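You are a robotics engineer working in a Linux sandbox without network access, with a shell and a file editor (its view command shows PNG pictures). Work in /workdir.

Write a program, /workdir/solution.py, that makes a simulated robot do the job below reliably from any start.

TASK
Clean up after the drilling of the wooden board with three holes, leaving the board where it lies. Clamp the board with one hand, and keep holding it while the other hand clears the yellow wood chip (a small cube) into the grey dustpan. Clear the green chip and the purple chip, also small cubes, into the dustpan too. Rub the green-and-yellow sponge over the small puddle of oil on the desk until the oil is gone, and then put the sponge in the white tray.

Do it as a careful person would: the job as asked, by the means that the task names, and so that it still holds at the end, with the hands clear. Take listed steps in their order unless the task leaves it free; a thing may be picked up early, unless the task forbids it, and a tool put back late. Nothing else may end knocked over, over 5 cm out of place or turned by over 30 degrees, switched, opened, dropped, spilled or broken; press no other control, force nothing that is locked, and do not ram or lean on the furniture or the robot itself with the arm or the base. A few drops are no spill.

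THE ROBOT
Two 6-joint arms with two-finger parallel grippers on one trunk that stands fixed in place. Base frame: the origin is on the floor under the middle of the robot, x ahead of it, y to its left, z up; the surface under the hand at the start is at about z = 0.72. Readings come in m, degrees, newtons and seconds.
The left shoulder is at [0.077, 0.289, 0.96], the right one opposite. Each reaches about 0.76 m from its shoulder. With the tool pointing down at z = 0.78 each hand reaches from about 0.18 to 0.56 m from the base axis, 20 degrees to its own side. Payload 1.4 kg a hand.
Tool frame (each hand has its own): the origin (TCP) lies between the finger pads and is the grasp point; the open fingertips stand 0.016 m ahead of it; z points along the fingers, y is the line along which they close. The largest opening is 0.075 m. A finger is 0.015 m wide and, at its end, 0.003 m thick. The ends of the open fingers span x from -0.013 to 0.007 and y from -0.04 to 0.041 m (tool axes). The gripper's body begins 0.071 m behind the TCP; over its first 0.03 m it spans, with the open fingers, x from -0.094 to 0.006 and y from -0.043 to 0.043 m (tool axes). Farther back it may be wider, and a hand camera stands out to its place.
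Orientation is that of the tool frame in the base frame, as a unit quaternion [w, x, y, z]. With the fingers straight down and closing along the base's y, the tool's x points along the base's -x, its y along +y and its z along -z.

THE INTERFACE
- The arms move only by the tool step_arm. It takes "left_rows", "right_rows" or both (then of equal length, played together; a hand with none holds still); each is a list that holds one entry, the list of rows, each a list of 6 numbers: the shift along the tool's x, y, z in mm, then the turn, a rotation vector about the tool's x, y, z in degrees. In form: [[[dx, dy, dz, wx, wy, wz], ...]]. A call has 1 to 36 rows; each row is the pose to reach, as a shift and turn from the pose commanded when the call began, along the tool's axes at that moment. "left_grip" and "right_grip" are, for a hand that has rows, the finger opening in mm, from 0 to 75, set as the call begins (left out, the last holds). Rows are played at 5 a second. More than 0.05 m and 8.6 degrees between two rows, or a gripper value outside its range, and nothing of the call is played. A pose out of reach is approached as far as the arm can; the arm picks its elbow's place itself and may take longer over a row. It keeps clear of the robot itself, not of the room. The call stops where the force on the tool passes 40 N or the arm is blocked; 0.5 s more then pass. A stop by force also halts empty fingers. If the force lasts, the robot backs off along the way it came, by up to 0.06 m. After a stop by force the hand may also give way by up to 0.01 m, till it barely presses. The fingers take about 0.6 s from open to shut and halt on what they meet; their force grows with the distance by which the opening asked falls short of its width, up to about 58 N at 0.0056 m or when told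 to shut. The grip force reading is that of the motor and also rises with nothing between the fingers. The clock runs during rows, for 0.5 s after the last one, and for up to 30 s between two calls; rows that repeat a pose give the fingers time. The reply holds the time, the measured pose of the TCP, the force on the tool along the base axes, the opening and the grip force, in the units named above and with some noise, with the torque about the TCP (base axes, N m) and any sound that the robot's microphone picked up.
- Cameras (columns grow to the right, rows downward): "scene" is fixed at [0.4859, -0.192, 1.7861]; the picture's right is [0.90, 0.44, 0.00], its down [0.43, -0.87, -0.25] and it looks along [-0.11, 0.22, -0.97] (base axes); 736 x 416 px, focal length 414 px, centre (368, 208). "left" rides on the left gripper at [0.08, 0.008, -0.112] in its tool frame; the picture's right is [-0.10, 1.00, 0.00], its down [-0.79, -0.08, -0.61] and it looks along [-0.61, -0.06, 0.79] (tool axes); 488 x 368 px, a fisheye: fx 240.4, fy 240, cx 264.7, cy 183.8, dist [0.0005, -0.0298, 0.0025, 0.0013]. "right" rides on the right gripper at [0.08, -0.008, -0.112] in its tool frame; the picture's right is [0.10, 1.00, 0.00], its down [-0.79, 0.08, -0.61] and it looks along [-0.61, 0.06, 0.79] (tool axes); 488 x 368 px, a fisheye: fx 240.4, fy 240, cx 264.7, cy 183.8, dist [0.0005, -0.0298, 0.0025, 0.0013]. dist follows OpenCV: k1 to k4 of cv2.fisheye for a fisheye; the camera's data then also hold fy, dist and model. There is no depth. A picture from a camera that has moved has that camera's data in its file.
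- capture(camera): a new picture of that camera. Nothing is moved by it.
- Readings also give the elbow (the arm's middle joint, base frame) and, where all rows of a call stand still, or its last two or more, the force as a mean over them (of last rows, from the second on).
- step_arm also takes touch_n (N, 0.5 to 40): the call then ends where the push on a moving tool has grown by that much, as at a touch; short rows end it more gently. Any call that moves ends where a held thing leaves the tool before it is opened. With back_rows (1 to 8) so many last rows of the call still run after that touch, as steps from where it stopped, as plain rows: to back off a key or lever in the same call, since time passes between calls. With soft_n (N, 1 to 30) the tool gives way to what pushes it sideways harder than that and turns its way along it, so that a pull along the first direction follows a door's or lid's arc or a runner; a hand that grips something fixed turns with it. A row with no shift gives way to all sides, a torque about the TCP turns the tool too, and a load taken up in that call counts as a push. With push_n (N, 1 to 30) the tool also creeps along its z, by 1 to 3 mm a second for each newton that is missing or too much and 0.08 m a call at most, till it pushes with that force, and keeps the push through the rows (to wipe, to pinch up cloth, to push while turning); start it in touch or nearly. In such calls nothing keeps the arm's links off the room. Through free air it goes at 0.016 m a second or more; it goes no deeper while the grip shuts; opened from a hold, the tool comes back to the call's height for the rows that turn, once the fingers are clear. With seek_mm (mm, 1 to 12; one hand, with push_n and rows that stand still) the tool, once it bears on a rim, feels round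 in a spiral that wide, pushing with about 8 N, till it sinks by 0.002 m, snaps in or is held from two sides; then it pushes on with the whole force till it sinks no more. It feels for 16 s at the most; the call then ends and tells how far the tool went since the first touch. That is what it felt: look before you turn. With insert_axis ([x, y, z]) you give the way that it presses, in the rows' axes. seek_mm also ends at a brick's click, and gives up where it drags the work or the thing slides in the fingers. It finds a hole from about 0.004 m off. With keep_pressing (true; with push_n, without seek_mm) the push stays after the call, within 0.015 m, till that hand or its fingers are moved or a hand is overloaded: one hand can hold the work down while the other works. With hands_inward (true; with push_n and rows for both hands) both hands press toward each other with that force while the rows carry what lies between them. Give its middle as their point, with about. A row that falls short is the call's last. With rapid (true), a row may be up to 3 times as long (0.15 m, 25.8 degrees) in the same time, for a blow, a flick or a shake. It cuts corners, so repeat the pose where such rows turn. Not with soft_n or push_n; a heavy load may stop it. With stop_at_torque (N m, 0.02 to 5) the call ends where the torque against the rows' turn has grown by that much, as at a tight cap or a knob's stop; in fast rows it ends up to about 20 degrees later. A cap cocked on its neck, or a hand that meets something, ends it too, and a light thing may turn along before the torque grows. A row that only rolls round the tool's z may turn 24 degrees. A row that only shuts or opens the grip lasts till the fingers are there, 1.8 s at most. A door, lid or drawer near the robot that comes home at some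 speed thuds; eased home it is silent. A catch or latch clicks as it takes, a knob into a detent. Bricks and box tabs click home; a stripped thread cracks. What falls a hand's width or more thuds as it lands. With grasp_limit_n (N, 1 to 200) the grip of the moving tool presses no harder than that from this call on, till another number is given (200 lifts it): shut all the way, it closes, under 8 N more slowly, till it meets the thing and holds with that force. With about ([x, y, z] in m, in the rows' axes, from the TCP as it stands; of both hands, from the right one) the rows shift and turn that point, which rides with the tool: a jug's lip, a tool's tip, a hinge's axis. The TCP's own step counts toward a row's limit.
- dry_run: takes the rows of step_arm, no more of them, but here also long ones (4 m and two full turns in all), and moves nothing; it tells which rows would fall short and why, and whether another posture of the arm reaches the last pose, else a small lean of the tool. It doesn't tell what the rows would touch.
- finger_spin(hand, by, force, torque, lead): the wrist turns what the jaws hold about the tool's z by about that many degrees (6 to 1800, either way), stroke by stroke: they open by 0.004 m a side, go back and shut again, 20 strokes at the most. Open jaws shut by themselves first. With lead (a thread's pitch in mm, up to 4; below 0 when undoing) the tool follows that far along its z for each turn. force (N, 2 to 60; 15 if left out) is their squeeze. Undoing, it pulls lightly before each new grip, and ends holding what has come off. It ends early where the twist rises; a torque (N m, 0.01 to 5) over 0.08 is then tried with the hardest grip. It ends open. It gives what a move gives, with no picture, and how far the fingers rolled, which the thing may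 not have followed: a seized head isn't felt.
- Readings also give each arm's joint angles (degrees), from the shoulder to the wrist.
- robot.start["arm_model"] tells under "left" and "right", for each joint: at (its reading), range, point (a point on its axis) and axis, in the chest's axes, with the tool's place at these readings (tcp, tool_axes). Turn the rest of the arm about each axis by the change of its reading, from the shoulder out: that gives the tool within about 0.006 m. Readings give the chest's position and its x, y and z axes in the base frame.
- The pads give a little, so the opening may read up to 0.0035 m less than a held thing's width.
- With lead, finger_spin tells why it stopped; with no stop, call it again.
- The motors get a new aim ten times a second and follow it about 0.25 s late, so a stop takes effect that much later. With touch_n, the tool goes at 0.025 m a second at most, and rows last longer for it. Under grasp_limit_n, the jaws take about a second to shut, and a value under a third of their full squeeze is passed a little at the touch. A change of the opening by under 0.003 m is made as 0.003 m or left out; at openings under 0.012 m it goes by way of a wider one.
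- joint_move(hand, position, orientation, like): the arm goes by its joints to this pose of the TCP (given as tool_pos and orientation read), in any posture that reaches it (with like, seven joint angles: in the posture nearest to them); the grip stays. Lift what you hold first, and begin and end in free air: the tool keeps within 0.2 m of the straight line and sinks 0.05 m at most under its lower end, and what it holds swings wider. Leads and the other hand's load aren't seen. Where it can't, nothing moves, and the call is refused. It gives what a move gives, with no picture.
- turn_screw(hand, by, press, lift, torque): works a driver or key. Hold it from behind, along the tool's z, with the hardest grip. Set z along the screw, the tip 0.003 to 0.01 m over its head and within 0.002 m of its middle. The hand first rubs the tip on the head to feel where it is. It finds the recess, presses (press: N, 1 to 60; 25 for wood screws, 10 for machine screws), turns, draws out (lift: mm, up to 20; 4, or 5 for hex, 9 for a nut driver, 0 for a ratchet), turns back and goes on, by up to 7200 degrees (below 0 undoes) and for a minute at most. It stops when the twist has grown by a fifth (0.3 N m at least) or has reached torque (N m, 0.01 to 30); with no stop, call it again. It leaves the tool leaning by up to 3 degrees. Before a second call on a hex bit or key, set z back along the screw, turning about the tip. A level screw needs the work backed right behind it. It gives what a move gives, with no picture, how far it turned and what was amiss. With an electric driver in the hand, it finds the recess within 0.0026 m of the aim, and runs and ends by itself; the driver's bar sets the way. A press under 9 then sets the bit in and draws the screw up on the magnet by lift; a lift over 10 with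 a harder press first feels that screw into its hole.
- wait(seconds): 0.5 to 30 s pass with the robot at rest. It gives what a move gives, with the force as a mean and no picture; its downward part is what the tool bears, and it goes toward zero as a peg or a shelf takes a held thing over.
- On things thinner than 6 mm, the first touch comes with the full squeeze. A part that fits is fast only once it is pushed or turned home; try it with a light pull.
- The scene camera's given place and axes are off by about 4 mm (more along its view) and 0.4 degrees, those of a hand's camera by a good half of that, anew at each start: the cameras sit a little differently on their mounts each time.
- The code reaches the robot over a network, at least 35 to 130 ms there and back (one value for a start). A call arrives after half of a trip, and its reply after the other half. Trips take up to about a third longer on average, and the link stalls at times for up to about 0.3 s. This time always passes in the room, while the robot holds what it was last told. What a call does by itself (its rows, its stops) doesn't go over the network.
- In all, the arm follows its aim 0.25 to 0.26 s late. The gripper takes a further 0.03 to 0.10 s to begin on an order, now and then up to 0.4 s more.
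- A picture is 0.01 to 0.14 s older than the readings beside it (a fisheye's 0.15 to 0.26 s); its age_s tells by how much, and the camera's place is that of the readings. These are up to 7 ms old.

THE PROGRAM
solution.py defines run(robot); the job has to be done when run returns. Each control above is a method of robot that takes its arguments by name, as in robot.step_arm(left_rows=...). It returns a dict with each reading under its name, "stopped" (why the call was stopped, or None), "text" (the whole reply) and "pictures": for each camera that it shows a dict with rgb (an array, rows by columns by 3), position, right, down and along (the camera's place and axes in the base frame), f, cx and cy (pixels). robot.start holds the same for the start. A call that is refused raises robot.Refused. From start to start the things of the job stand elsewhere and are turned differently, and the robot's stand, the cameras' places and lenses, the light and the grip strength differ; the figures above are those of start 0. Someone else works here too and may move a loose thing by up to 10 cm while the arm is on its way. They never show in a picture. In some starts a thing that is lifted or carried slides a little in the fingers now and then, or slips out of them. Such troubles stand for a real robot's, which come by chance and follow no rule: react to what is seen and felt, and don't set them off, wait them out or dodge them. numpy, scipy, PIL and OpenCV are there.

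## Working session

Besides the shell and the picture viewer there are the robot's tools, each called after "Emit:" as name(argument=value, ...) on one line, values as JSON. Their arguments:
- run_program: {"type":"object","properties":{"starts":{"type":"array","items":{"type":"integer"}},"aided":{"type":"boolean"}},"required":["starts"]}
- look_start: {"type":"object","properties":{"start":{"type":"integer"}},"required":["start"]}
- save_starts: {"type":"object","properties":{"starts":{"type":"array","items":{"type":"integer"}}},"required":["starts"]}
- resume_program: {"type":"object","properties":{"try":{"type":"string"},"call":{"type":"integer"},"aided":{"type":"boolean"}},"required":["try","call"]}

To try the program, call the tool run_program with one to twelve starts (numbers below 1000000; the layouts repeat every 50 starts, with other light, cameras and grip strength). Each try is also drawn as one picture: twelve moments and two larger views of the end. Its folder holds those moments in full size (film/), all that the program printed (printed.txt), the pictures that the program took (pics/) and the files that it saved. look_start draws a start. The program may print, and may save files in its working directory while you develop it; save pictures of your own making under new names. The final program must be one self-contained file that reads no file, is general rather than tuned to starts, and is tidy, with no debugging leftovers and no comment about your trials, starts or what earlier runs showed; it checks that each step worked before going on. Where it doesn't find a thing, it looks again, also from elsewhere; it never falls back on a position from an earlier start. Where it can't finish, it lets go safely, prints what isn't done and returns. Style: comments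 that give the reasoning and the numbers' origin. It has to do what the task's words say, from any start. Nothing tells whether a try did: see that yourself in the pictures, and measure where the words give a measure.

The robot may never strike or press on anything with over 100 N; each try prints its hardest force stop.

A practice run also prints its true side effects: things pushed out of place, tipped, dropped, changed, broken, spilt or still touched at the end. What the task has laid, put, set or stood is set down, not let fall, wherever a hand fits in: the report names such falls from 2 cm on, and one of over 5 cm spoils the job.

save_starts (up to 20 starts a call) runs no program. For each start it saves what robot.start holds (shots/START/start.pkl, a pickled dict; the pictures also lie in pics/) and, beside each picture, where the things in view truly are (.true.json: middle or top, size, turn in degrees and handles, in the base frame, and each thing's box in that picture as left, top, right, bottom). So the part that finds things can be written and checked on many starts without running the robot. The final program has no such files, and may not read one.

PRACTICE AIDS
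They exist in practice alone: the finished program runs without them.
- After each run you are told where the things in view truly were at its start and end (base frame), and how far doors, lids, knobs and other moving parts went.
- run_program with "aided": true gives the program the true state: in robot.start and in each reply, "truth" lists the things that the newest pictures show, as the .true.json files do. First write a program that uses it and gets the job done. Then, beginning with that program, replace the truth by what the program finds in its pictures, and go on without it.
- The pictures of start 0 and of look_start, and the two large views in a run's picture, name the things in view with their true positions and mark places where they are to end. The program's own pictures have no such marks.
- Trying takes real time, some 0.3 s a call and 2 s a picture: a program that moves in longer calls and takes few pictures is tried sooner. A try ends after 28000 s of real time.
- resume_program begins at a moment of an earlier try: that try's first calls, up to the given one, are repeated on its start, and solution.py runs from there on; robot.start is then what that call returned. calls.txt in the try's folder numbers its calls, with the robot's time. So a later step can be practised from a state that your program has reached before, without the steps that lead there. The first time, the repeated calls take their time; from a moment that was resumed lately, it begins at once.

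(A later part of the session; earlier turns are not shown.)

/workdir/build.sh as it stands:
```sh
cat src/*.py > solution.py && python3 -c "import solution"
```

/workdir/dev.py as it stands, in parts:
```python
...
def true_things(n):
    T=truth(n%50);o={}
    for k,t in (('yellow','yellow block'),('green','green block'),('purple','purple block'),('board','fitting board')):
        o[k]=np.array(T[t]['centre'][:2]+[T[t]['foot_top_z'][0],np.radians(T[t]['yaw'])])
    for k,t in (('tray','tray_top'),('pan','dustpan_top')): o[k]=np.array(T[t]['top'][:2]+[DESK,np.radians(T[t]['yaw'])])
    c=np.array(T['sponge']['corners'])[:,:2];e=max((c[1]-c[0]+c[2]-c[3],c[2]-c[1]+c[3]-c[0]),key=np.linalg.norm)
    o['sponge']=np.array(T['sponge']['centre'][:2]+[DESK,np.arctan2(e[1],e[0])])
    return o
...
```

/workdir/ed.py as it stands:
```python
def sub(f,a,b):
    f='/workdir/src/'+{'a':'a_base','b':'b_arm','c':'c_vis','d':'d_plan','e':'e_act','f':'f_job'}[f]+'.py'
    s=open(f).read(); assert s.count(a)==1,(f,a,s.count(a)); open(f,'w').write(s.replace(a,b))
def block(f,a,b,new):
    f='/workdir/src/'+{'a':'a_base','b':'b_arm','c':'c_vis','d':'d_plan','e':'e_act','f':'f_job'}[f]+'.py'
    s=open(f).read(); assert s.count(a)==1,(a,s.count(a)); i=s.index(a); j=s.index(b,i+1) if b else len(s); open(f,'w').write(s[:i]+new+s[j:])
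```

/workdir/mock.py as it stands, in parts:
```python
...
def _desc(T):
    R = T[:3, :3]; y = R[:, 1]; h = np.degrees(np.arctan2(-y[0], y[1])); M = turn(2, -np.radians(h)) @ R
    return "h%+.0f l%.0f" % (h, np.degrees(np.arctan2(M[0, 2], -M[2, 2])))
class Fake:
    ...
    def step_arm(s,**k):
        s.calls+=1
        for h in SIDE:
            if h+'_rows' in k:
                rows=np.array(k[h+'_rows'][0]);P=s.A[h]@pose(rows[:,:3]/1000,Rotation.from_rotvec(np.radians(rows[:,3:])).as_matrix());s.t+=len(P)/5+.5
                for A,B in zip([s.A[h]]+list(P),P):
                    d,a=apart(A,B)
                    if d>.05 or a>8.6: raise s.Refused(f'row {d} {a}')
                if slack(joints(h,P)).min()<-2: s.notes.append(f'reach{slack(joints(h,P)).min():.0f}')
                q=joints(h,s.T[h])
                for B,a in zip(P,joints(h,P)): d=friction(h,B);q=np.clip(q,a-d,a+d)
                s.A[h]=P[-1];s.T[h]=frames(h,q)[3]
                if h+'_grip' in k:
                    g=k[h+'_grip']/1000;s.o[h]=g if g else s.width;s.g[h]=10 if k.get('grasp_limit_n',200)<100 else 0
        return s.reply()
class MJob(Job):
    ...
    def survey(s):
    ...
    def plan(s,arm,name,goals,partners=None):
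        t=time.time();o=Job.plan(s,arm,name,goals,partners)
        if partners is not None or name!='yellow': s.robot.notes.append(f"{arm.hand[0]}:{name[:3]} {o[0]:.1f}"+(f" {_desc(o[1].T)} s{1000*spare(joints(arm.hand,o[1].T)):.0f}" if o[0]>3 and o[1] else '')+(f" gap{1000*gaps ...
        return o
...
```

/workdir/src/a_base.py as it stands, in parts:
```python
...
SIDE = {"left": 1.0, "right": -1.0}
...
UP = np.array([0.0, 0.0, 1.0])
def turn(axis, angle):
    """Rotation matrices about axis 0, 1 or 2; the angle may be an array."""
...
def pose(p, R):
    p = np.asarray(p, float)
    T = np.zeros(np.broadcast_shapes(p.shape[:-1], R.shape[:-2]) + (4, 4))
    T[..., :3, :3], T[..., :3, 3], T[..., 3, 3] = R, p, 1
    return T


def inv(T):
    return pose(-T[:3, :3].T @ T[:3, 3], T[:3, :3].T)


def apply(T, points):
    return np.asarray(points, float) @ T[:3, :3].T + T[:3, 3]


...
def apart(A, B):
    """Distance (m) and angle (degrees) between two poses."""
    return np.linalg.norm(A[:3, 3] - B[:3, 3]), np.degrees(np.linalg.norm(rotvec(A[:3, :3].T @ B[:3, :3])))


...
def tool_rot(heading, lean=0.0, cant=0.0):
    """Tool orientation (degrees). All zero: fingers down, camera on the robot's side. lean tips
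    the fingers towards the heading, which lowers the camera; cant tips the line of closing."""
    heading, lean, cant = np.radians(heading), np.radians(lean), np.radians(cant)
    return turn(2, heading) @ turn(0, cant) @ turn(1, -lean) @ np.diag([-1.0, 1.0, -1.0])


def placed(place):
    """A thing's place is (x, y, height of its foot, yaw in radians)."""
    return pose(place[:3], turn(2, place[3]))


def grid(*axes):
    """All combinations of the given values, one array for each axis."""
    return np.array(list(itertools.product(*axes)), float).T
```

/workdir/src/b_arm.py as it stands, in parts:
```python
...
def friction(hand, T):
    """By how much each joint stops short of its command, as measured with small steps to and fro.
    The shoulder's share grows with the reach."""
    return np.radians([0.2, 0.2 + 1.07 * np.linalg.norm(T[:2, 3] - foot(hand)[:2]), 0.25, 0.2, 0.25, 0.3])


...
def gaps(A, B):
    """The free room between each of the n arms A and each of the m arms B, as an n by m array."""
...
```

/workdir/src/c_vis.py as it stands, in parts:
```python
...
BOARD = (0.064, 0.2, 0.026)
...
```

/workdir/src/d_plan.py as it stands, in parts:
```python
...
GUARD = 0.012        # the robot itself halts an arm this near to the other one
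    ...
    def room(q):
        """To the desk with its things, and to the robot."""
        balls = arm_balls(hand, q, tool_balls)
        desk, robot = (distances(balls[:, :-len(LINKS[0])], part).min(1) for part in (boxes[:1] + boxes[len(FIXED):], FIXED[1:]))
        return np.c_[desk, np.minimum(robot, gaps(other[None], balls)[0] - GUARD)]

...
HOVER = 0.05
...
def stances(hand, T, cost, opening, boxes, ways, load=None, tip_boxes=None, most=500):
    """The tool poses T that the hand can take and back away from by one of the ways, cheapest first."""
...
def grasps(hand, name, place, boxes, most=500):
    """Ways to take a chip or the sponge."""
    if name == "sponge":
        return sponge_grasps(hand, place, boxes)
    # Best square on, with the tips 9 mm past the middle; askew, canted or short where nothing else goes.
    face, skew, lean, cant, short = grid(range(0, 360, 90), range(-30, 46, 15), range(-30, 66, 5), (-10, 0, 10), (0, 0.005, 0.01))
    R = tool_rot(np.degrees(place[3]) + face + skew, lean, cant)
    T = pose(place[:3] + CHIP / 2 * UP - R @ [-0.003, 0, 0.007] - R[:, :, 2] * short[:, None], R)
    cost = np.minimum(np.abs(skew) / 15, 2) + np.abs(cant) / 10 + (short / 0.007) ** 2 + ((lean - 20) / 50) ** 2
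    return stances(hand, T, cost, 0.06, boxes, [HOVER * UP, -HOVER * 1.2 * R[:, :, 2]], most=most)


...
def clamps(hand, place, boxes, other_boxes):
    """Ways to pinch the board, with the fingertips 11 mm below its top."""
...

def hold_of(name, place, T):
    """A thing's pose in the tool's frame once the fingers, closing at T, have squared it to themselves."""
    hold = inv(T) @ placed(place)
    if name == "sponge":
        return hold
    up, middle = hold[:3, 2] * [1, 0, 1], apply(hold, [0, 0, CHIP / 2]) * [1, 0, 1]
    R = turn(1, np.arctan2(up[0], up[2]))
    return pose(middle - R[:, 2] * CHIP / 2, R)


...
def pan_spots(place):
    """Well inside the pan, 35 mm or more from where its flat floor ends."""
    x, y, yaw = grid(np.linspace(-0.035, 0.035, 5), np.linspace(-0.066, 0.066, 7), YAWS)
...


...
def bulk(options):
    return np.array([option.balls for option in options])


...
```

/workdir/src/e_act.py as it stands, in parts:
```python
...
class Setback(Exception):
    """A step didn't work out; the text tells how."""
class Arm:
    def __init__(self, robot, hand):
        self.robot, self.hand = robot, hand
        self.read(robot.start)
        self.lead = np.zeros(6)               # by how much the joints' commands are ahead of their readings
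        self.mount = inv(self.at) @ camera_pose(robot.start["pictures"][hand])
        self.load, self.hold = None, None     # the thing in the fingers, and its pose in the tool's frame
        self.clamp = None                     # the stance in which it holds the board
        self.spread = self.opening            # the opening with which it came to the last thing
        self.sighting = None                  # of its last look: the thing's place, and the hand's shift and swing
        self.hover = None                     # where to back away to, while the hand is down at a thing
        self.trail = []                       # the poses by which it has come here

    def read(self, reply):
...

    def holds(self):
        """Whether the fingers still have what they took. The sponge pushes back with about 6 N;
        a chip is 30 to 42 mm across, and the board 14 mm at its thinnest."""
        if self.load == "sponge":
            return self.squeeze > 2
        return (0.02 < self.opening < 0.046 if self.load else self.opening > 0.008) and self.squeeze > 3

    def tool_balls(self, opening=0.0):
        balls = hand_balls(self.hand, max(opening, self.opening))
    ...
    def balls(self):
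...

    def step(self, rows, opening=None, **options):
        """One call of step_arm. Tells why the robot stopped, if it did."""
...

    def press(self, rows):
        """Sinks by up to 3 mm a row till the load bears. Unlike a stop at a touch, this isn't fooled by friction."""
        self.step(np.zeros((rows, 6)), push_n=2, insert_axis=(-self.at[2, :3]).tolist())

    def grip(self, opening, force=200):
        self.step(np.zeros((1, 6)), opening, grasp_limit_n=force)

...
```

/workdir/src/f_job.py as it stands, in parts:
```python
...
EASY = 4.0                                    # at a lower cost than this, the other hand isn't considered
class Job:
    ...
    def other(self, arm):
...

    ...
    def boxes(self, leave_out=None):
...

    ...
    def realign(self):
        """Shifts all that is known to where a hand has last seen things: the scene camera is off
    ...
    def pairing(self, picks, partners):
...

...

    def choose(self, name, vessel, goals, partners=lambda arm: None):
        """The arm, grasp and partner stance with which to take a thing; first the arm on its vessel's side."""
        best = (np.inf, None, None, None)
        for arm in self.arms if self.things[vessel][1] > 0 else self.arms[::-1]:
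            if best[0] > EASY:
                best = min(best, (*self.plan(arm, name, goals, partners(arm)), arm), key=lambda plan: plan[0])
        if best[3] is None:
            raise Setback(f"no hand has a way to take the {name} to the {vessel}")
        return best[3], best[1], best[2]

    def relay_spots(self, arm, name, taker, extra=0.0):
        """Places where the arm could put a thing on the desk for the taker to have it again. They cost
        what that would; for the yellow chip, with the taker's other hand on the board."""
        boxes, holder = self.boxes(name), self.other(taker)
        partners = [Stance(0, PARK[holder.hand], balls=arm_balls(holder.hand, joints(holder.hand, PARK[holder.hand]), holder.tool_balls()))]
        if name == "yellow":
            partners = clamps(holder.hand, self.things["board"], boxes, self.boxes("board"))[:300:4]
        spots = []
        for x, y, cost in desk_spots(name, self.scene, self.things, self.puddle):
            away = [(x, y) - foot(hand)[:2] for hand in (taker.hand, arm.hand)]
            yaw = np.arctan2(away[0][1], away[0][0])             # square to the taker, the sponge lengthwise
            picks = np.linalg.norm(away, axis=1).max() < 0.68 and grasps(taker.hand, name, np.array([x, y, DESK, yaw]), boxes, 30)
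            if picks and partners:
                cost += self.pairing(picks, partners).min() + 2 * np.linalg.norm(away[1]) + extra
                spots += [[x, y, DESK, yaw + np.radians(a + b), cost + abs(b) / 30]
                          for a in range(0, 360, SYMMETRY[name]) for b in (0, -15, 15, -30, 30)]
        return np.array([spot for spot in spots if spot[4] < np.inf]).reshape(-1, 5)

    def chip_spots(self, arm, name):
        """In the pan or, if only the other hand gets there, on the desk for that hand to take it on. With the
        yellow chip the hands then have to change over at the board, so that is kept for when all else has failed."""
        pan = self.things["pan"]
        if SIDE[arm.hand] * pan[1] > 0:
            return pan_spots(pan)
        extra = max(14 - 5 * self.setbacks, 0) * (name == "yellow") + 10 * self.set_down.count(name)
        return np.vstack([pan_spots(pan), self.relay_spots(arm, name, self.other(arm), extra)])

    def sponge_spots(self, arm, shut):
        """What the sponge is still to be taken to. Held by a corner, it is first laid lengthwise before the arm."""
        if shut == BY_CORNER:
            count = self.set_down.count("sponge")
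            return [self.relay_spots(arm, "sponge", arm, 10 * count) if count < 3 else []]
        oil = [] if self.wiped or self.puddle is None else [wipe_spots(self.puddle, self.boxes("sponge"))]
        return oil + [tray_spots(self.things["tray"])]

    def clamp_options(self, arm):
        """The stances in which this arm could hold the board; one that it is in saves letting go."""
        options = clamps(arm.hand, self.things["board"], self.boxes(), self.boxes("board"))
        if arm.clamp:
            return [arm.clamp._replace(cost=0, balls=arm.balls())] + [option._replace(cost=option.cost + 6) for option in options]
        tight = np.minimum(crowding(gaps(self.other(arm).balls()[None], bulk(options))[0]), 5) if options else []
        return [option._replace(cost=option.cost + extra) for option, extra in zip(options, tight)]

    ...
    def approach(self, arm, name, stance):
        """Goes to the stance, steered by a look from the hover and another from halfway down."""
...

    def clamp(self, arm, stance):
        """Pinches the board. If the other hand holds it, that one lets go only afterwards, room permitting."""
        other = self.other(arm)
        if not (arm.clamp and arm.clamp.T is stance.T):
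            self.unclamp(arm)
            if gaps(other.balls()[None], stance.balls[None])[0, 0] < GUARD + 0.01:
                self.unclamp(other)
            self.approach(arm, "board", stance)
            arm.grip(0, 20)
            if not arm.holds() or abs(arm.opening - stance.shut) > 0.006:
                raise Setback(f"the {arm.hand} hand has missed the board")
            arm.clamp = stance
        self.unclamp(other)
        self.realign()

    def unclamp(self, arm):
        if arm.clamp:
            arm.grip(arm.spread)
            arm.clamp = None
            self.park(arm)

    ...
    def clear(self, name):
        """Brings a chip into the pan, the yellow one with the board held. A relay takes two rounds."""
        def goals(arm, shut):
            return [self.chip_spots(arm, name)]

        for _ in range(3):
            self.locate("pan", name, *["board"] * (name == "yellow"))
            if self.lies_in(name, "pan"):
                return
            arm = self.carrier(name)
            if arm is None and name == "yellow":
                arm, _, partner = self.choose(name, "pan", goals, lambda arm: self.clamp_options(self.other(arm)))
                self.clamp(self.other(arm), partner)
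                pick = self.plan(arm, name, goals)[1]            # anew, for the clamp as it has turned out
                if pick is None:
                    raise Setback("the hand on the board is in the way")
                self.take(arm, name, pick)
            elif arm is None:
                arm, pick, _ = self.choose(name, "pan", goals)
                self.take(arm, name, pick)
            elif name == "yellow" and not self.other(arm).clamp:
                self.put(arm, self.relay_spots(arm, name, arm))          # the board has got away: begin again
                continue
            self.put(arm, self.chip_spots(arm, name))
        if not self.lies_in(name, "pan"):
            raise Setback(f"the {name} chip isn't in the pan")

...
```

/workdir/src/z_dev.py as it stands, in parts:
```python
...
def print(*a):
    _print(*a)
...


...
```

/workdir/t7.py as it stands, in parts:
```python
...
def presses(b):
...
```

View /workdir/v/a.png

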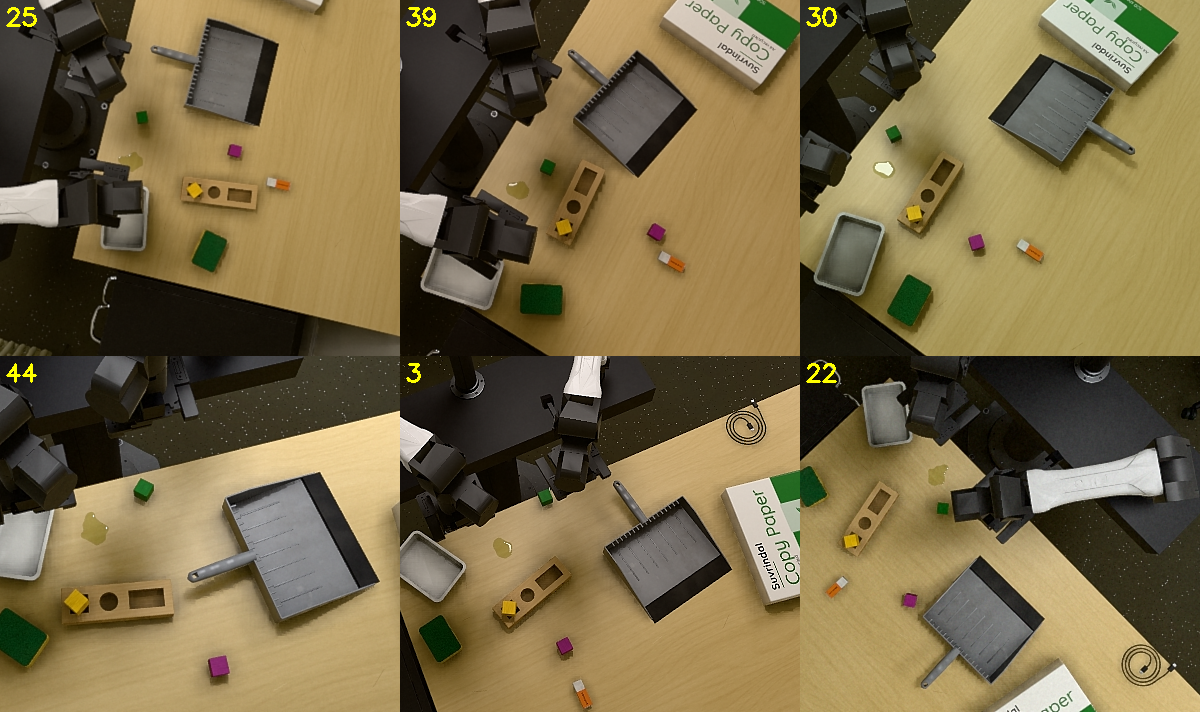

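```bash
cd /workdir; cat > t43.py <<'EOF'
import sys
L=[int(a) for a in sys.argv[1:]]
sys.argv=['x']
exec(open('mock.py').read().split("if __name__")[0])
for n in L:
    r=Fake(n);r.notes=[];j=MJob(r);j.truth=true_things(n);j.b0=np.vstack([a.balls() for a in j.arms])
    j.survey()
    print(n,{k:v.round(3) for k,v in j.things.items()})
    for drop in (None,'sponge','purple'):
      th=dict(j.things)
      if drop: del j.things[drop]
      for arm in j.arms:
        oth=j.other(arm)
        cl=clamps(oth.hand,j.things['board'],j.boxes(),j.boxes('board'))
        picks=grasps(arm.hand,'yellow',j.things['yellow'],j.boxes('yellow'))
        if not picks or not cl: print(drop,arm.hand,'none',len(picks),len(cl));continue
        G=gaps(bulk(picks),bulk(cl));tot=j.pairing(picks,cl);i,k=np.unravel_index(tot.argmin(),tot.shape)
        print(drop,arm.hand,len(picks),len(cl),f'maxgap {G.max()*1000:.0f} best {tot.min():.1f} gap {G[i,k]*1000:.0f} pick {_desc(picks[i].T)} {picks[i].cost:.1f} clamp {_desc(cl[k].T)} {cl[k].cost:.1f} w{cl[k].shut*1000:.0f}',apply(inv(placed(j.things['board'])),cl[k].T[:3,3]).round(3))
      j.things=th
EOF
python3 t43.py 25 39
```

```text
25 {'board': array([ 0.647, -0.16 ,  0.72 , -1.466]), 'pan': array([ 0.589,  0.166,  0.72 , -0.017]), 'tray': array([ 0.417, -0.279,  0.72 , -1.396]), 'sponge': array([ 0.653, -0.314,  0.72 ,  1.357]), 'yellow': array([ 0.577, -0.168,  0.746, -0.681]), 'green': array([ 0.4  , -0.009,  0.72 , -2.758]), 'purple': array([ 0.664, -0.04 ,  0.72 ,  1.536])}
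None left 176 47 maxgap 13 best inf gap -36 pick h-39 l55 1.3 clamp h+6 l25 0.5 w64 [ 0.    -0.093  0.032]
None right none 500 0
sponge left 176 48 maxgap 53 best 11.6 gap 43 pick h-54 l60 3.1 clamp h+41 l55 7.7 w32 [0.029 0.077 0.029]
sponge right none 500 0
purple left 176 47 maxgap 13 best inf gap -36 pick h-39 l55 1.3 clamp h+6 l25 0.5 w64 [ 0.    -0.093  0.032]
purple right none 500 0
39 {'board': array([ 0.488, -0.038,  0.72 ,  0.052]), 'pan': array([ 0.491,  0.238,  0.72 , -0.227]), 'tray': array([ 0.342, -0.312,  0.72 , -2.915]), 'sponge': array([ 0.525, -0.271,  0.72 ,  0.476]), 'yellow': array([ 0.492, -0.108,  0.746,  0.838]), 'green': array([ 0.387,  0.002,  0.72 , -1.484]), 'purple': array([ 0.687, -0.008,  0.72 ,  3.072])}
None left 500 180 maxgap 20 best 8.4 gap 20 pick h+3 l60 4.0 clamp h+93 l30 0.1 w15 [0.024 0.046 0.032]
None right 500 226 maxgap 120 best 0.8 gap 59 pick h-42 l5 0.6 clamp h-87 l40 0.1 w15 [0.025 0.072 0.031]
sponge left 500 185 maxgap 20 best 8.4 gap 20 pick h+3 l60 4.0 clamp h+93 l30 0.1 w15 [0.024 0.046 0.032]
sponge right 500 226 maxgap 120 best 0.8 gap 59 pick h-42 l5 0.6 clamp h-87 l40 0.1 w15 [0.025 0.072 0.031]
purple left 500 180 maxgap 20 best 8.4 gap 20 pick h+3 l60 4.0 clamp h+93 l30 0.1 w15 [0.024 0.046 0.032]
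purple right 500 226 maxgap 120 best 0.8 gap 59 pick h-42 l5 0.6 clamp h-87 l40 0.1 w15 [0.025 0.072 0.031]
```

```bash
cd /workdir; cp -r src old/src_023; cat > e1.py <<'EOF'
from ed import *
sub('d','''def hold_of(name, place, T):''','''def presses(hand, place, boxes, other_boxes):
    """Ways to clamp the board to the desk with shut fingers, which need less room than a pinch. The points
    have 8 mm or more of wood all round; the fingertips halt 5 mm over them."""
    points = np.array([(s * x, y, BOARD[2] + 0.005) for s in (1, -1) for x, y in ((0.0235, -0.0915), (0.0235, 0.0915), (0.02, -0.038), (0.019, 0.01))])
    index, heading, lean = grid(range(len(points)), range(0, 360, 15), range(-20, 56, 5))
    R = tool_rot(heading, lean)
    tip = np.c_[np.interp(lean, (-5, 5), (-0.008, 0.006)), 0 * lean, 0 * lean + 0.016]      # its lowest edge
    T = pose(apply(placed(place), points[index.astype(int)]) - (R @ tip[..., None])[..., 0], R)
    return stances(hand, T, ((lean - 20) / 40) ** 2, 0.0, boxes, [HOVER * UP], tip_boxes=other_boxes, most=1000)


def hold_of(name, place, T):''')
sub('d','(0, 0.005, 0.01))','(0, 0.005, 0.01, 0.015))')
EOF
python3 e1.py; cat > t43.py <<'EOF'
import sys
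L=[int(a) for a in sys.argv[1:]]
sys.argv=['x']
exec(open('mock.py').read().split("if __name__")[0])
for n in L:
    r=Fake(n);r.notes=[];j=MJob(r);j.truth=true_things(n);j.b0=np.vstack([a.balls() for a in j.arms])
    j.survey();arm,oth=j.arms
    picks=grasps(arm.hand,'yellow',j.things['yellow'],j.boxes('yellow'))
    for f in (clamps,presses):
        t=time.time()
        cl=f(oth.hand,j.things['board'],j.boxes(),j.boxes('board'))
        if not picks or not cl: print(n,f.__name__,'none',len(picks),len(cl));continue
        G=gaps(bulk(picks),bulk(cl));tot=j.pairing(picks,cl);i,k=np.unravel_index(tot.argmin(),tot.shape)
        print(n,f.__name__,len(picks),len(cl),f'maxgap {G.max()*1000:.0f} best {tot.min():.1f} gap {G[i,k]*1000:.0f} pick {_desc(picks[i].T)} {picks[i].cost:.1f} clamp {_desc(cl[k].T)} {cl[k].cost:.1f} w{cl[k].shut*1000:.0f}',apply(inv(placed(j.things['board'])),cl[k].T[:3,3]).round(3),f'{time.time()-t:.0f}s')
EOF
python3 t43.py 25 39 30 44 2 3 > v/m1.txt & python3 t43.py 6 12 22 28 35 40 > v/m2.txt; wait; cat v/m1.txt v/m2.txt
```

```text
25 clamps 260 47 maxgap 16 best inf gap -36 pick h-39 l55 1.3 clamp h+6 l25 0.5 w64 [ 0.    -0.093  0.032] 2s
25 presses 260 331 maxgap 52 best 4.9 gap 28 pick h-39 l55 1.3 clamp h+60 l55 0.8 w0 [0.027 0.004 0.045] 13s
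39 clamps 500 180 maxgap 20 best 8.4 gap 20 pick h+3 l60 4.0 clamp h+93 l30 0.1 w15 [0.024 0.046 0.032] 7s
39 presses 500 984 maxgap 22 best 9.7 gap 19 pick h-27 l60 4.3 clamp h-75 l-20 1.1 w0 [ 0.023 -0.089  0.049] 63s
30 clamps 500 156 maxgap 3 best inf gap -63 pick h-43 l45 0.7 clamp h+92 l25 0.0 w15 [-0.025  0.037  0.032] 6s
30 presses 500 764 maxgap 32 best 7.5 gap 24 pick h-58 l60 3.1 clamp h+90 l55 0.9 w0 [ 0.023 -0.101  0.045] 50s
44 clamps 500 116 maxgap 7 best inf gap -71 pick h-55 l30 0.6 clamp h+80 l25 0.0 w15 [-0.025  0.037  0.032] 4s
44 presses 500 842 maxgap 35 best 5.1 gap 32 pick h-55 l60 2.1 clamp h+105 l55 0.8 w0 [ 0.028 -0.1    0.045] 56s
2 clamps 500 181 maxgap 36 best 7.2 gap 21 pick h-13 l55 3.1 clamp h+62 l25 0.0 w15 [0.024 0.055 0.032] 7s
2 presses 500 1000 maxgap 43 best 5.0 gap 26 pick h-73 l55 1.0 clamp h+90 l55 0.8 w0 [ 0.028 -0.1    0.045] 65s
3 clamps 500 290 maxgap 19 best 15.6 gap 19 pick h-104 l60 5.6 clamp h+51 l55 5.6 w31 [-0.025  0.086  0.029] 10s
3 presses 500 1000 maxgap 27 best 7.5 gap 20 pick h-29 l60 2.1 clamp h-75 l-20 1.2 w0 [ 0.024 -0.089  0.049] 62s
6 clamps 396 255 maxgap 53 best 8.3 gap 41 pick h-32 l60 6.7 clamp h-17 l20 0.5 w14 [-0.007  0.093  0.032] 9s
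6 presses 396 1000 maxgap 58 best 6.6 gap 37 pick h-32 l60 5.0 clamp h+90 l30 0.1 w0 [0.024 0.089 0.048] 52s
12 clamps 500 121 maxgap 35 best 10.8 gap 26 pick h-84 l60 3.0 clamp h+36 l55 4.7 w14 [-0.01   0.093  0.029] 6s
12 presses 500 704 maxgap 31 best 9.4 gap 18 pick h-84 l60 3.0 clamp h+90 l50 1.8 w0 [-0.028 -0.098  0.046] 46s
22 clamps 14 193 maxgap 55 best 13.1 gap 32 pick h-32 l65 10.3 clamp h+103 l50 0.8 w14 [-0.01   0.093  0.03 ] 0s
22 presses 14 548 maxgap 89 best 10.8 gap 54 pick h-32 l65 10.3 clamp h+45 l45 0.4 w0 [-0.027  0.097  0.047] 1s
28 clamps 500 183 maxgap 24 best 7.5 gap 24 pick h-12 l60 4.0 clamp h+78 l25 0.0 w15 [0.024 0.055 0.032] 6s
28 presses 500 1000 maxgap 36 best 5.6 gap 26 pick h-57 l55 1.0 clamp h+105 l55 1.4 w0 [ 0.028 -0.1    0.045] 64s
35 clamps 500 278 maxgap 36 best 7.2 gap 29 pick h-12 l60 4.0 clamp h+3 l10 0.6 w14 [-0.006  0.093  0.032] 13s
35 presses 500 1000 maxgap 41 best 5.3 gap 39 pick h-12 l60 4.0 clamp h-15 l15 0.0 w0 [0.025 0.091 0.048] 65s
40 clamps 500 199 maxgap 30 best 10.4 gap 27 pick h-112 l25 3.7 clamp h+8 l55 3.7 w14 [-0.01   0.093  0.029] 7s
40 presses 500 1000 maxgap 26 best 7.2 gap 22 pick h-52 l55 2.6 clamp h+105 l55 0.8 w0 [ 0.025 -0.101  0.045] 70s
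```

```bash
cd /workdir; cat > e1.py <<'EOF'
from ed import *
block('d','def presses(','def hold_of(','''def presses(hand, place, boxes, other_boxes):
    """Ways to clamp the board to the desk with shut fingers, which need less room than a pinch. The points
    have 8 mm or more of wood all round; the fingertips halt 5 mm over them."""
    points = np.array([(s * x, y, BOARD[2] + 0.005) for s in (1, -1) for x, y in ((0.0235, -0.0915), (0.0235, 0.0915), (0.019, 0.01))])
    index, heading, lean, roll = grid(range(len(points)), range(0, 360, 20), (20, 35, 50, 65), range(-90, 91, 45))
    R = tool_rot(heading, lean) @ turn(2, np.radians(roll))
    tips = grid((0.006, -0.008), (-0.003, 0.003), [0.016]).T @ np.swapaxes(R, 1, 2)
    T = pose(apply(placed(place), points[index.astype(int)]) - tips[np.arange(len(R)), tips[..., 2].argmin(1)], R)
    found = stances(hand, T, ((lean - 20) / 40) ** 2 + (roll / 120) ** 2, 0.0, boxes, [HOVER * UP], tip_boxes=other_boxes)
    return [stance._replace(balls=stance.balls[:len(stance.balls) // 2]) for stance in found]


''')
EOF
python3 e1.py; export OMP_NUM_THREADS=1 OPENBLAS_NUM_THREADS=1; sed -i 's/for f in (clamps,presses)/for f in (presses,)/' t43.py; sed -i 's/return "h%+.0f l%.0f" % (h, np.degrees(np.arctan2(M\[0, 2\], -M\[2, 2\])))/return "h%+.0f l%.0f" % (h, np.degrees(np.arctan2(M[0, 2], -M[2, 2]))) + (" c%.0f" % np.degrees(np.arcsin(y[2])) if abs(y[2]) > .05 else "")/' mock.py
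python3 t43.py 25 39 30 44 2 3 > v/m1.txt & python3 t43.py 6 12 22 28 35 40 > v/m2.txt; wait; cat v/m1.txt v/m2.txt
```

```text
25 presses 260 265 maxgap 63 best 3.3 gap 49 pick h-39 l55 1.3 clamp h+37 l63 c40 1.6 w0 [0.03  0.005 0.044] 1s
39 presses 500 500 maxgap 53 best 3.4 gap 37 pick h-42 l45 0.8 clamp h-10 l0 c50 1.1 w0 [ 0.027 -0.103  0.044] 6s
30 presses 500 493 maxgap 45 best 3.4 gap 37 pick h-43 l45 0.8 clamp h-10 l0 c50 1.2 w0 [ 0.027 -0.103  0.044] 6s
44 presses 500 469 maxgap 43 best 3.5 gap 33 pick h-55 l45 0.8 clamp h-10 l0 c35 0.7 w0 [ 0.029 -0.098  0.046] 5s
2 presses 500 500 maxgap 46 best 3.5 gap 33 pick h-73 l45 0.8 clamp h-30 l0 c35 0.7 w0 [ 0.029 -0.098  0.046] 6s
3 presses 500 500 maxgap 58 best 3.7 gap 36 pick h-29 l50 0.9 clamp h-10 l0 c50 1.2 w0 [ 0.024 -0.103  0.044] 6s
6 presses 396 500 maxgap 60 best 3.4 gap 35 pick h-62 l55 1.0 clamp h-30 l0 c35 0.7 w0 [ 0.028 -0.099  0.046] 5s
12 presses 500 480 maxgap 74 best 4.3 gap 55 pick h-84 l60 3.0 clamp h+130 l-0 c-50 1.1 w0 [-0.034  0.097  0.044] 5s
22 presses 14 422 maxgap 102 best 10.6 gap 63 pick h-32 l65 10.3 clamp h+99 l28 c-24 0.3 w0 [-0.025  0.096  0.048] 0s
28 presses 500 500 maxgap 43 best 3.4 gap 38 pick h-57 l50 0.9 clamp h-30 l0 c50 1.1 w0 [ 0.026 -0.103  0.044] 6s
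35 presses 500 500 maxgap 45 best 3.4 gap 37 pick h-42 l45 0.8 clamp h-10 l0 c50 1.1 w0 [ 0.027 -0.103  0.044] 6s
40 presses 500 500 maxgap 71 best 3.5 gap 37 pick h-37 l50 0.9 clamp h-10 l0 c50 1.1 w0 [ 0.026 -0.103  0.044] 6s
```

```bash
cd /workdir; cat > e1.py <<'EOF'
from ed import *
sub('e','''        self.clamp = None                     # the stance in which it holds the board
''','''        self.clamp, self.seat = None, None    # the stance in which it holds the board, and the reading there
''')
sub('e','''        if self.load == "sponge":
            return self.squeeze > 2
''','''        if self.load == "sponge":
            return self.squeeze > 2
        if self.clamp and not self.clamp.shut:                   # pressing, they would sink if the board got away
            return apart(self.at, self.seat)[0] < 0.006
''')
block('e','    def press(self, rows):','    def grip(','''    def press(self, rows, force=2, **options):
        """Sinks by 3 mm a row till the hand bears so. Unlike a stop at a touch, this isn't fooled by friction."""
        self.step(np.zeros((rows, 6)), push_n=force, insert_axis=(-self.at[2, :3]).tolist(), **options)

''')
block('f','    def choose(self','    def relay_spots(','''    def choose(self, name, vessel, goals, partners=((None, 0),)):
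        """The arm, grasp and partner stance with which to take a thing; first the arm on its vessel's side.
        partners lists the kinds of partner stances, each with what it costs to resort to them."""
        best = (np.inf, None, None, None)
        for arm, (kind, extra) in itertools.product(self.arms if self.things[vessel][1] > 0 else self.arms[::-1], partners):
            if best[0] > EASY + extra + self.handover(arm, name):
                cost, *plan = self.plan(arm, name, goals, kind and self.clamp_options(self.other(arm), kind))
                best = min(best, (cost + extra, *plan, arm), key=lambda entry: entry[0])
        if best[3] is None:
            raise Setback(f"no hand has a way to take the {name} to the {vessel}")
        return best[3], best[1], best[2]

    def handover(self, arm, name):
        """The cost of the hands' changing over at the board, as they must if the one far from the pan takes
        the yellow chip. One hand should hold it throughout, so this is kept for when all else has failed."""
        return max(25 - 5 * self.setbacks, 0) if name == "yellow" and SIDE[arm.hand] * self.things["pan"][1] < 0 else 0

''')
block('f','    def chip_spots(self','    def sponge_spots(','''    def chip_spots(self, arm, name):
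        """In the pan or, if only the other hand gets there, on the desk for that hand to take it on."""
        pan = self.things["pan"]
        if SIDE[arm.hand] * pan[1] > 0:
            return pan_spots(pan)
        extra = self.handover(arm, name) + 10 * self.set_down.count(name)
        return np.vstack([pan_spots(pan), self.relay_spots(arm, name, self.other(arm), extra)])

''')
sub('f','''    def clamp_options(self, arm):
        """The stances in which this arm could hold the board; one that it is in saves letting go."""
        options = clamps(arm.hand,''','''    def clamp_options(self, arm, kind):
        """The stances of a kind in which this arm could hold the board; one that it is in saves letting go."""
        options = kind(arm.hand,''')
block('f','    def clamp(self, arm, stance):','        self.unclamp(other)\n        self.realign()','''    def clamp(self, arm, stance):
        """Takes hold of the board. If the other hand has it, that one lets go only afterwards, room permitting."""
        other = self.other(arm)
        if not (arm.clamp and arm.clamp.T is stance.T):
            self.unclamp(arm)
            if gaps(other.balls()[None], stance.balls[None])[0, 0] < GUARD + 0.01:
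                self.unclamp(other)
            self.approach(arm, "board", stance)
            above = arm.at
            if stance.shut:
                arm.grip(0, 20)
                missed = not arm.holds() or abs(arm.opening - stance.shut) > 0.006
            else:
                arm.press(12, 10, keep_pressing=True)
                missed = apart(above, arm.at)[0] > 0.018         # beside the wood, it would sink by 31 mm
            if missed:
                raise Setback(f"the {arm.hand} hand has missed the board")
            arm.clamp, arm.seat = stance, arm.at
''')
sub('f','''                arm, _, partner = self.choose(name, "pan", goals, lambda arm: self.clamp_options(self.other(arm)))
''','''                # A pinch holds the board best; pressing on it leaves the other hand more room.
                arm, _, partner = self.choose(name, "pan", goals, ((clamps, 0), (presses, max(5 - 2 * self.setbacks, 0))))
''')
s=open('mock.py').read()
s=s.replace("        s.calls+=1\n","        s.calls+=1\n        if k.get('keep_pressing'): s.notes.append('PRESS')\n")
open('mock.py','w').write(s)
EOF
python3 e1.py; sh build.sh; export OMP_NUM_THREADS=1 OPENBLAS_NUM_THREADS=1; (timeout 560 python3 mock.py 2 3 6 12 22 25 > v/m1.txt 2>&1 &); timeout 560 python3 mock.py 28 30 35 39 40 44 > v/m2.txt 2>&1; sleep 15; cat v/m1.txt v/m2.txt | cut -c1-330
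```

```text
2 l:yel 7.9 h-13 l55 s53 gap21 | l:gre 0.9 | l:pur 4.6 h-22 l45 s11 | r:pur 2.6 | @[ 0.3  -0.18] | l:pur 1.3 | r:spo 1.2 | ok ['purple'] 7s
Traceback (most recent call last):
  File "/workdir/mock.py", line 77, in <module>
    j.run()
    ~~~~~^^
  File "<string>", line 518, in run
  File "<string>", line 506, in attempt
  File "<string>", line 424, in clear
  File "<string>", line 306, in clamp
  File "<string>", line 287, in approach
  File "<string>", line 56, in travel
  File "<string>", line 72, in follow
  File "<string>", line 65, in play
  File "<string>", line 47, in step
  File "/workdir/mock.py", line 33, in step_arm
    g=k[h+'_grip']/1000;s.o[h]=g if g else s.width;s.g[h]=10 if k.get('grasp_limit_n',200)<100 else 0
                                           ^^^^^^^
AttributeError: 'Fake' object has no attribute 'width'
28 l:yel 8.4 h-12 l60 s115 gap24 | route0.042! 1s | route0.042! 1s | l:gre 0.7 | l:pur 4.6 h-43 l45 s10 | r:pur 2.6 | @[0.33 0.24] | l:pur 0.7 | r:spo 1.2 | ok ['purple'] 9s
Traceback (most recent call last):
  File "/workdir/mock.py", line 77, in <module>
    j.run()
    ~~~~~^^
  File "<string>", line 518, in run
  File "<string>", line 506, in attempt
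  File "<string>", line 424, in clear
  File "<string>", line 306, in clamp
  File "<string>", line 287, in approach
  File "<string>", line 56, in travel
  File "<string>", line 72, in follow
  File "<string>", line 65, in play
  File "<string>", line 47, in step
  File "/workdir/mock.py", line 33, in step_arm
    g=k[h+'_grip']/1000;s.o[h]=g if g else s.width;s.g[h]=10 if k.get('grasp_limit_n',200)<100 else 0
                                           ^^^^^^^
AttributeError: 'Fake' object has no attribute 'width'
```

```bash
cd /workdir; sed -i "s/s.o\[h\]=g if g else s.width;/s.o[h]=g if g or k.get('grasp_limit_n',200)>100 else s.width;/" mock.py; export OMP_NUM_THREADS=1 OPENBLAS_NUM_THREADS=1; timeout 560 python3 mock.py 3 6 12 22 25 13 27 > v/m1.txt 2>&1 & timeout 560 python3 mock.py 30 35 39 40 44 43 > v/m2.txt 2>&1; wait; cat v/m1.txt v/m2.txt | cut -c1-330
```

```text
3 l:yel 16.4 h-104 l60 s7 gap19 | l:yel 4.1 h-29 l50 s80 gap36 | PRESS | l:gre 0.7 | l:pur 3.9 h-42 l50 s29 | r:spo 1.2 | ok  6s
6 l:yel 11.3 h-32 l60 s50 gap18 | l:yel 4.1 h-62 l55 s43 gap35 | PRESS | l:gre 0.7 | l:pur 1.4 | r:spo 3.8 h-1 l5 s88 | ok  8s
12 l:yel 11.7 h-84 l60 s23 gap26 | l:yel 5.0 h-69 l50 s30 gap52 | PRESS | l:gre 0.7 | l:pur 4.8 h-32 l50 s14 | r:pur 4.3 h+13 l40 s8 | r:spo 1.2 | ok  8s
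22 l:yel 14.3 h-32 l65 s11 gap32 | l:yel 11.8 h-32 l65 s11 gap63 | l:gre 0.7 | l:pur 4.1 h+19 l50 s21 | r:pur inf | r:spo 5.3 h+32 l35 s35 | l:spo inf | @[ 0.57 -0.  ] | r:spo 1.3 | ok ['sponge'] 3s
25 l:yel inf | l:yel 4.0 h-39 l55 s21 gap49 | PRESS | l:gre 0.7 | l:pur 5.6 h-2 l50 c-10 s10 | r:pur 3.1 h-2 l50 s29 | @[ 0.45 -0.06] | l:pur 0.9 | r:spo 5.3 h+33 l35 s45 | l:spo inf | @[ 0.48 -0.06] | r:spo 1.5 | ok ['purple', 'sponge'] 6s
13 l:yel 1.0 gap54 | l:gre 0.7 | l:pur inf | r:pur 9.3 h+40 l55 c-10 s7 | r:spo 3.9 h+93 l30 s11 | ok  5s
27 l:yel 11.9 h-46 l45 s82 gap53 | l:yel 2.3 gap46 | PRESS | l:gre 0.7 | l:pur 10.7 h-41 l55 c10 s8 | r:pur inf | r:spo 1.4 | ok  3s
30 l:yel inf | l:yel 3.8 h-43 l45 s42 gap37 | PRESS | l:gre 1.0 | l:pur inf | r:pur 3.9 h+36 l45 s21 | @[0.42 0.09] | l:pur 1.0 | r:spo 5.4 h-40 l35 s54 | l:spo inf | @[0.42 0.12] | r:spo 1.3 | ok ['purple', 'sponge'] 9s
35 l:yel 10.7 h-12 l60 s80 gap18 11s | l:yel 3.6 h-42 l45 s72 gap37 | PRESS | l:gre 0.7 | l:pur 1.5 | r:spo 1.2 | ok  16s
39 l:yel inf | l:yel 3.6 h-42 l45 s91 gap37 | PRESS | l:gre 0.7 | l:pur 7.8 h-19 l50 c-10 s6 | r:pur 7.8 h+26 l50 s6 | r:spo 1.2 | ok  9s
40 l:yel 10.4 h-112 l25 c10 s26 gap27 | l:yel 3.9 h-37 l50 s131 gap37 | PRESS | l:gre 0.7 | l:pur 1.4 | r:spo 2.1 | ok  6s
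44 l:yel inf | l:yel 3.7 h-55 l45 s103 gap33 | PRESS | l:gre 0.7 | l:pur 3.7 h-34 l35 s19 | r:spo 1.2 | ok  6s
43 l:yel 2.7 gap61 | l:gre 0.9 | l:pur 9.3 h-18 l55 s10 | r:pur inf | r:spo 1.2 | ok  3s
```

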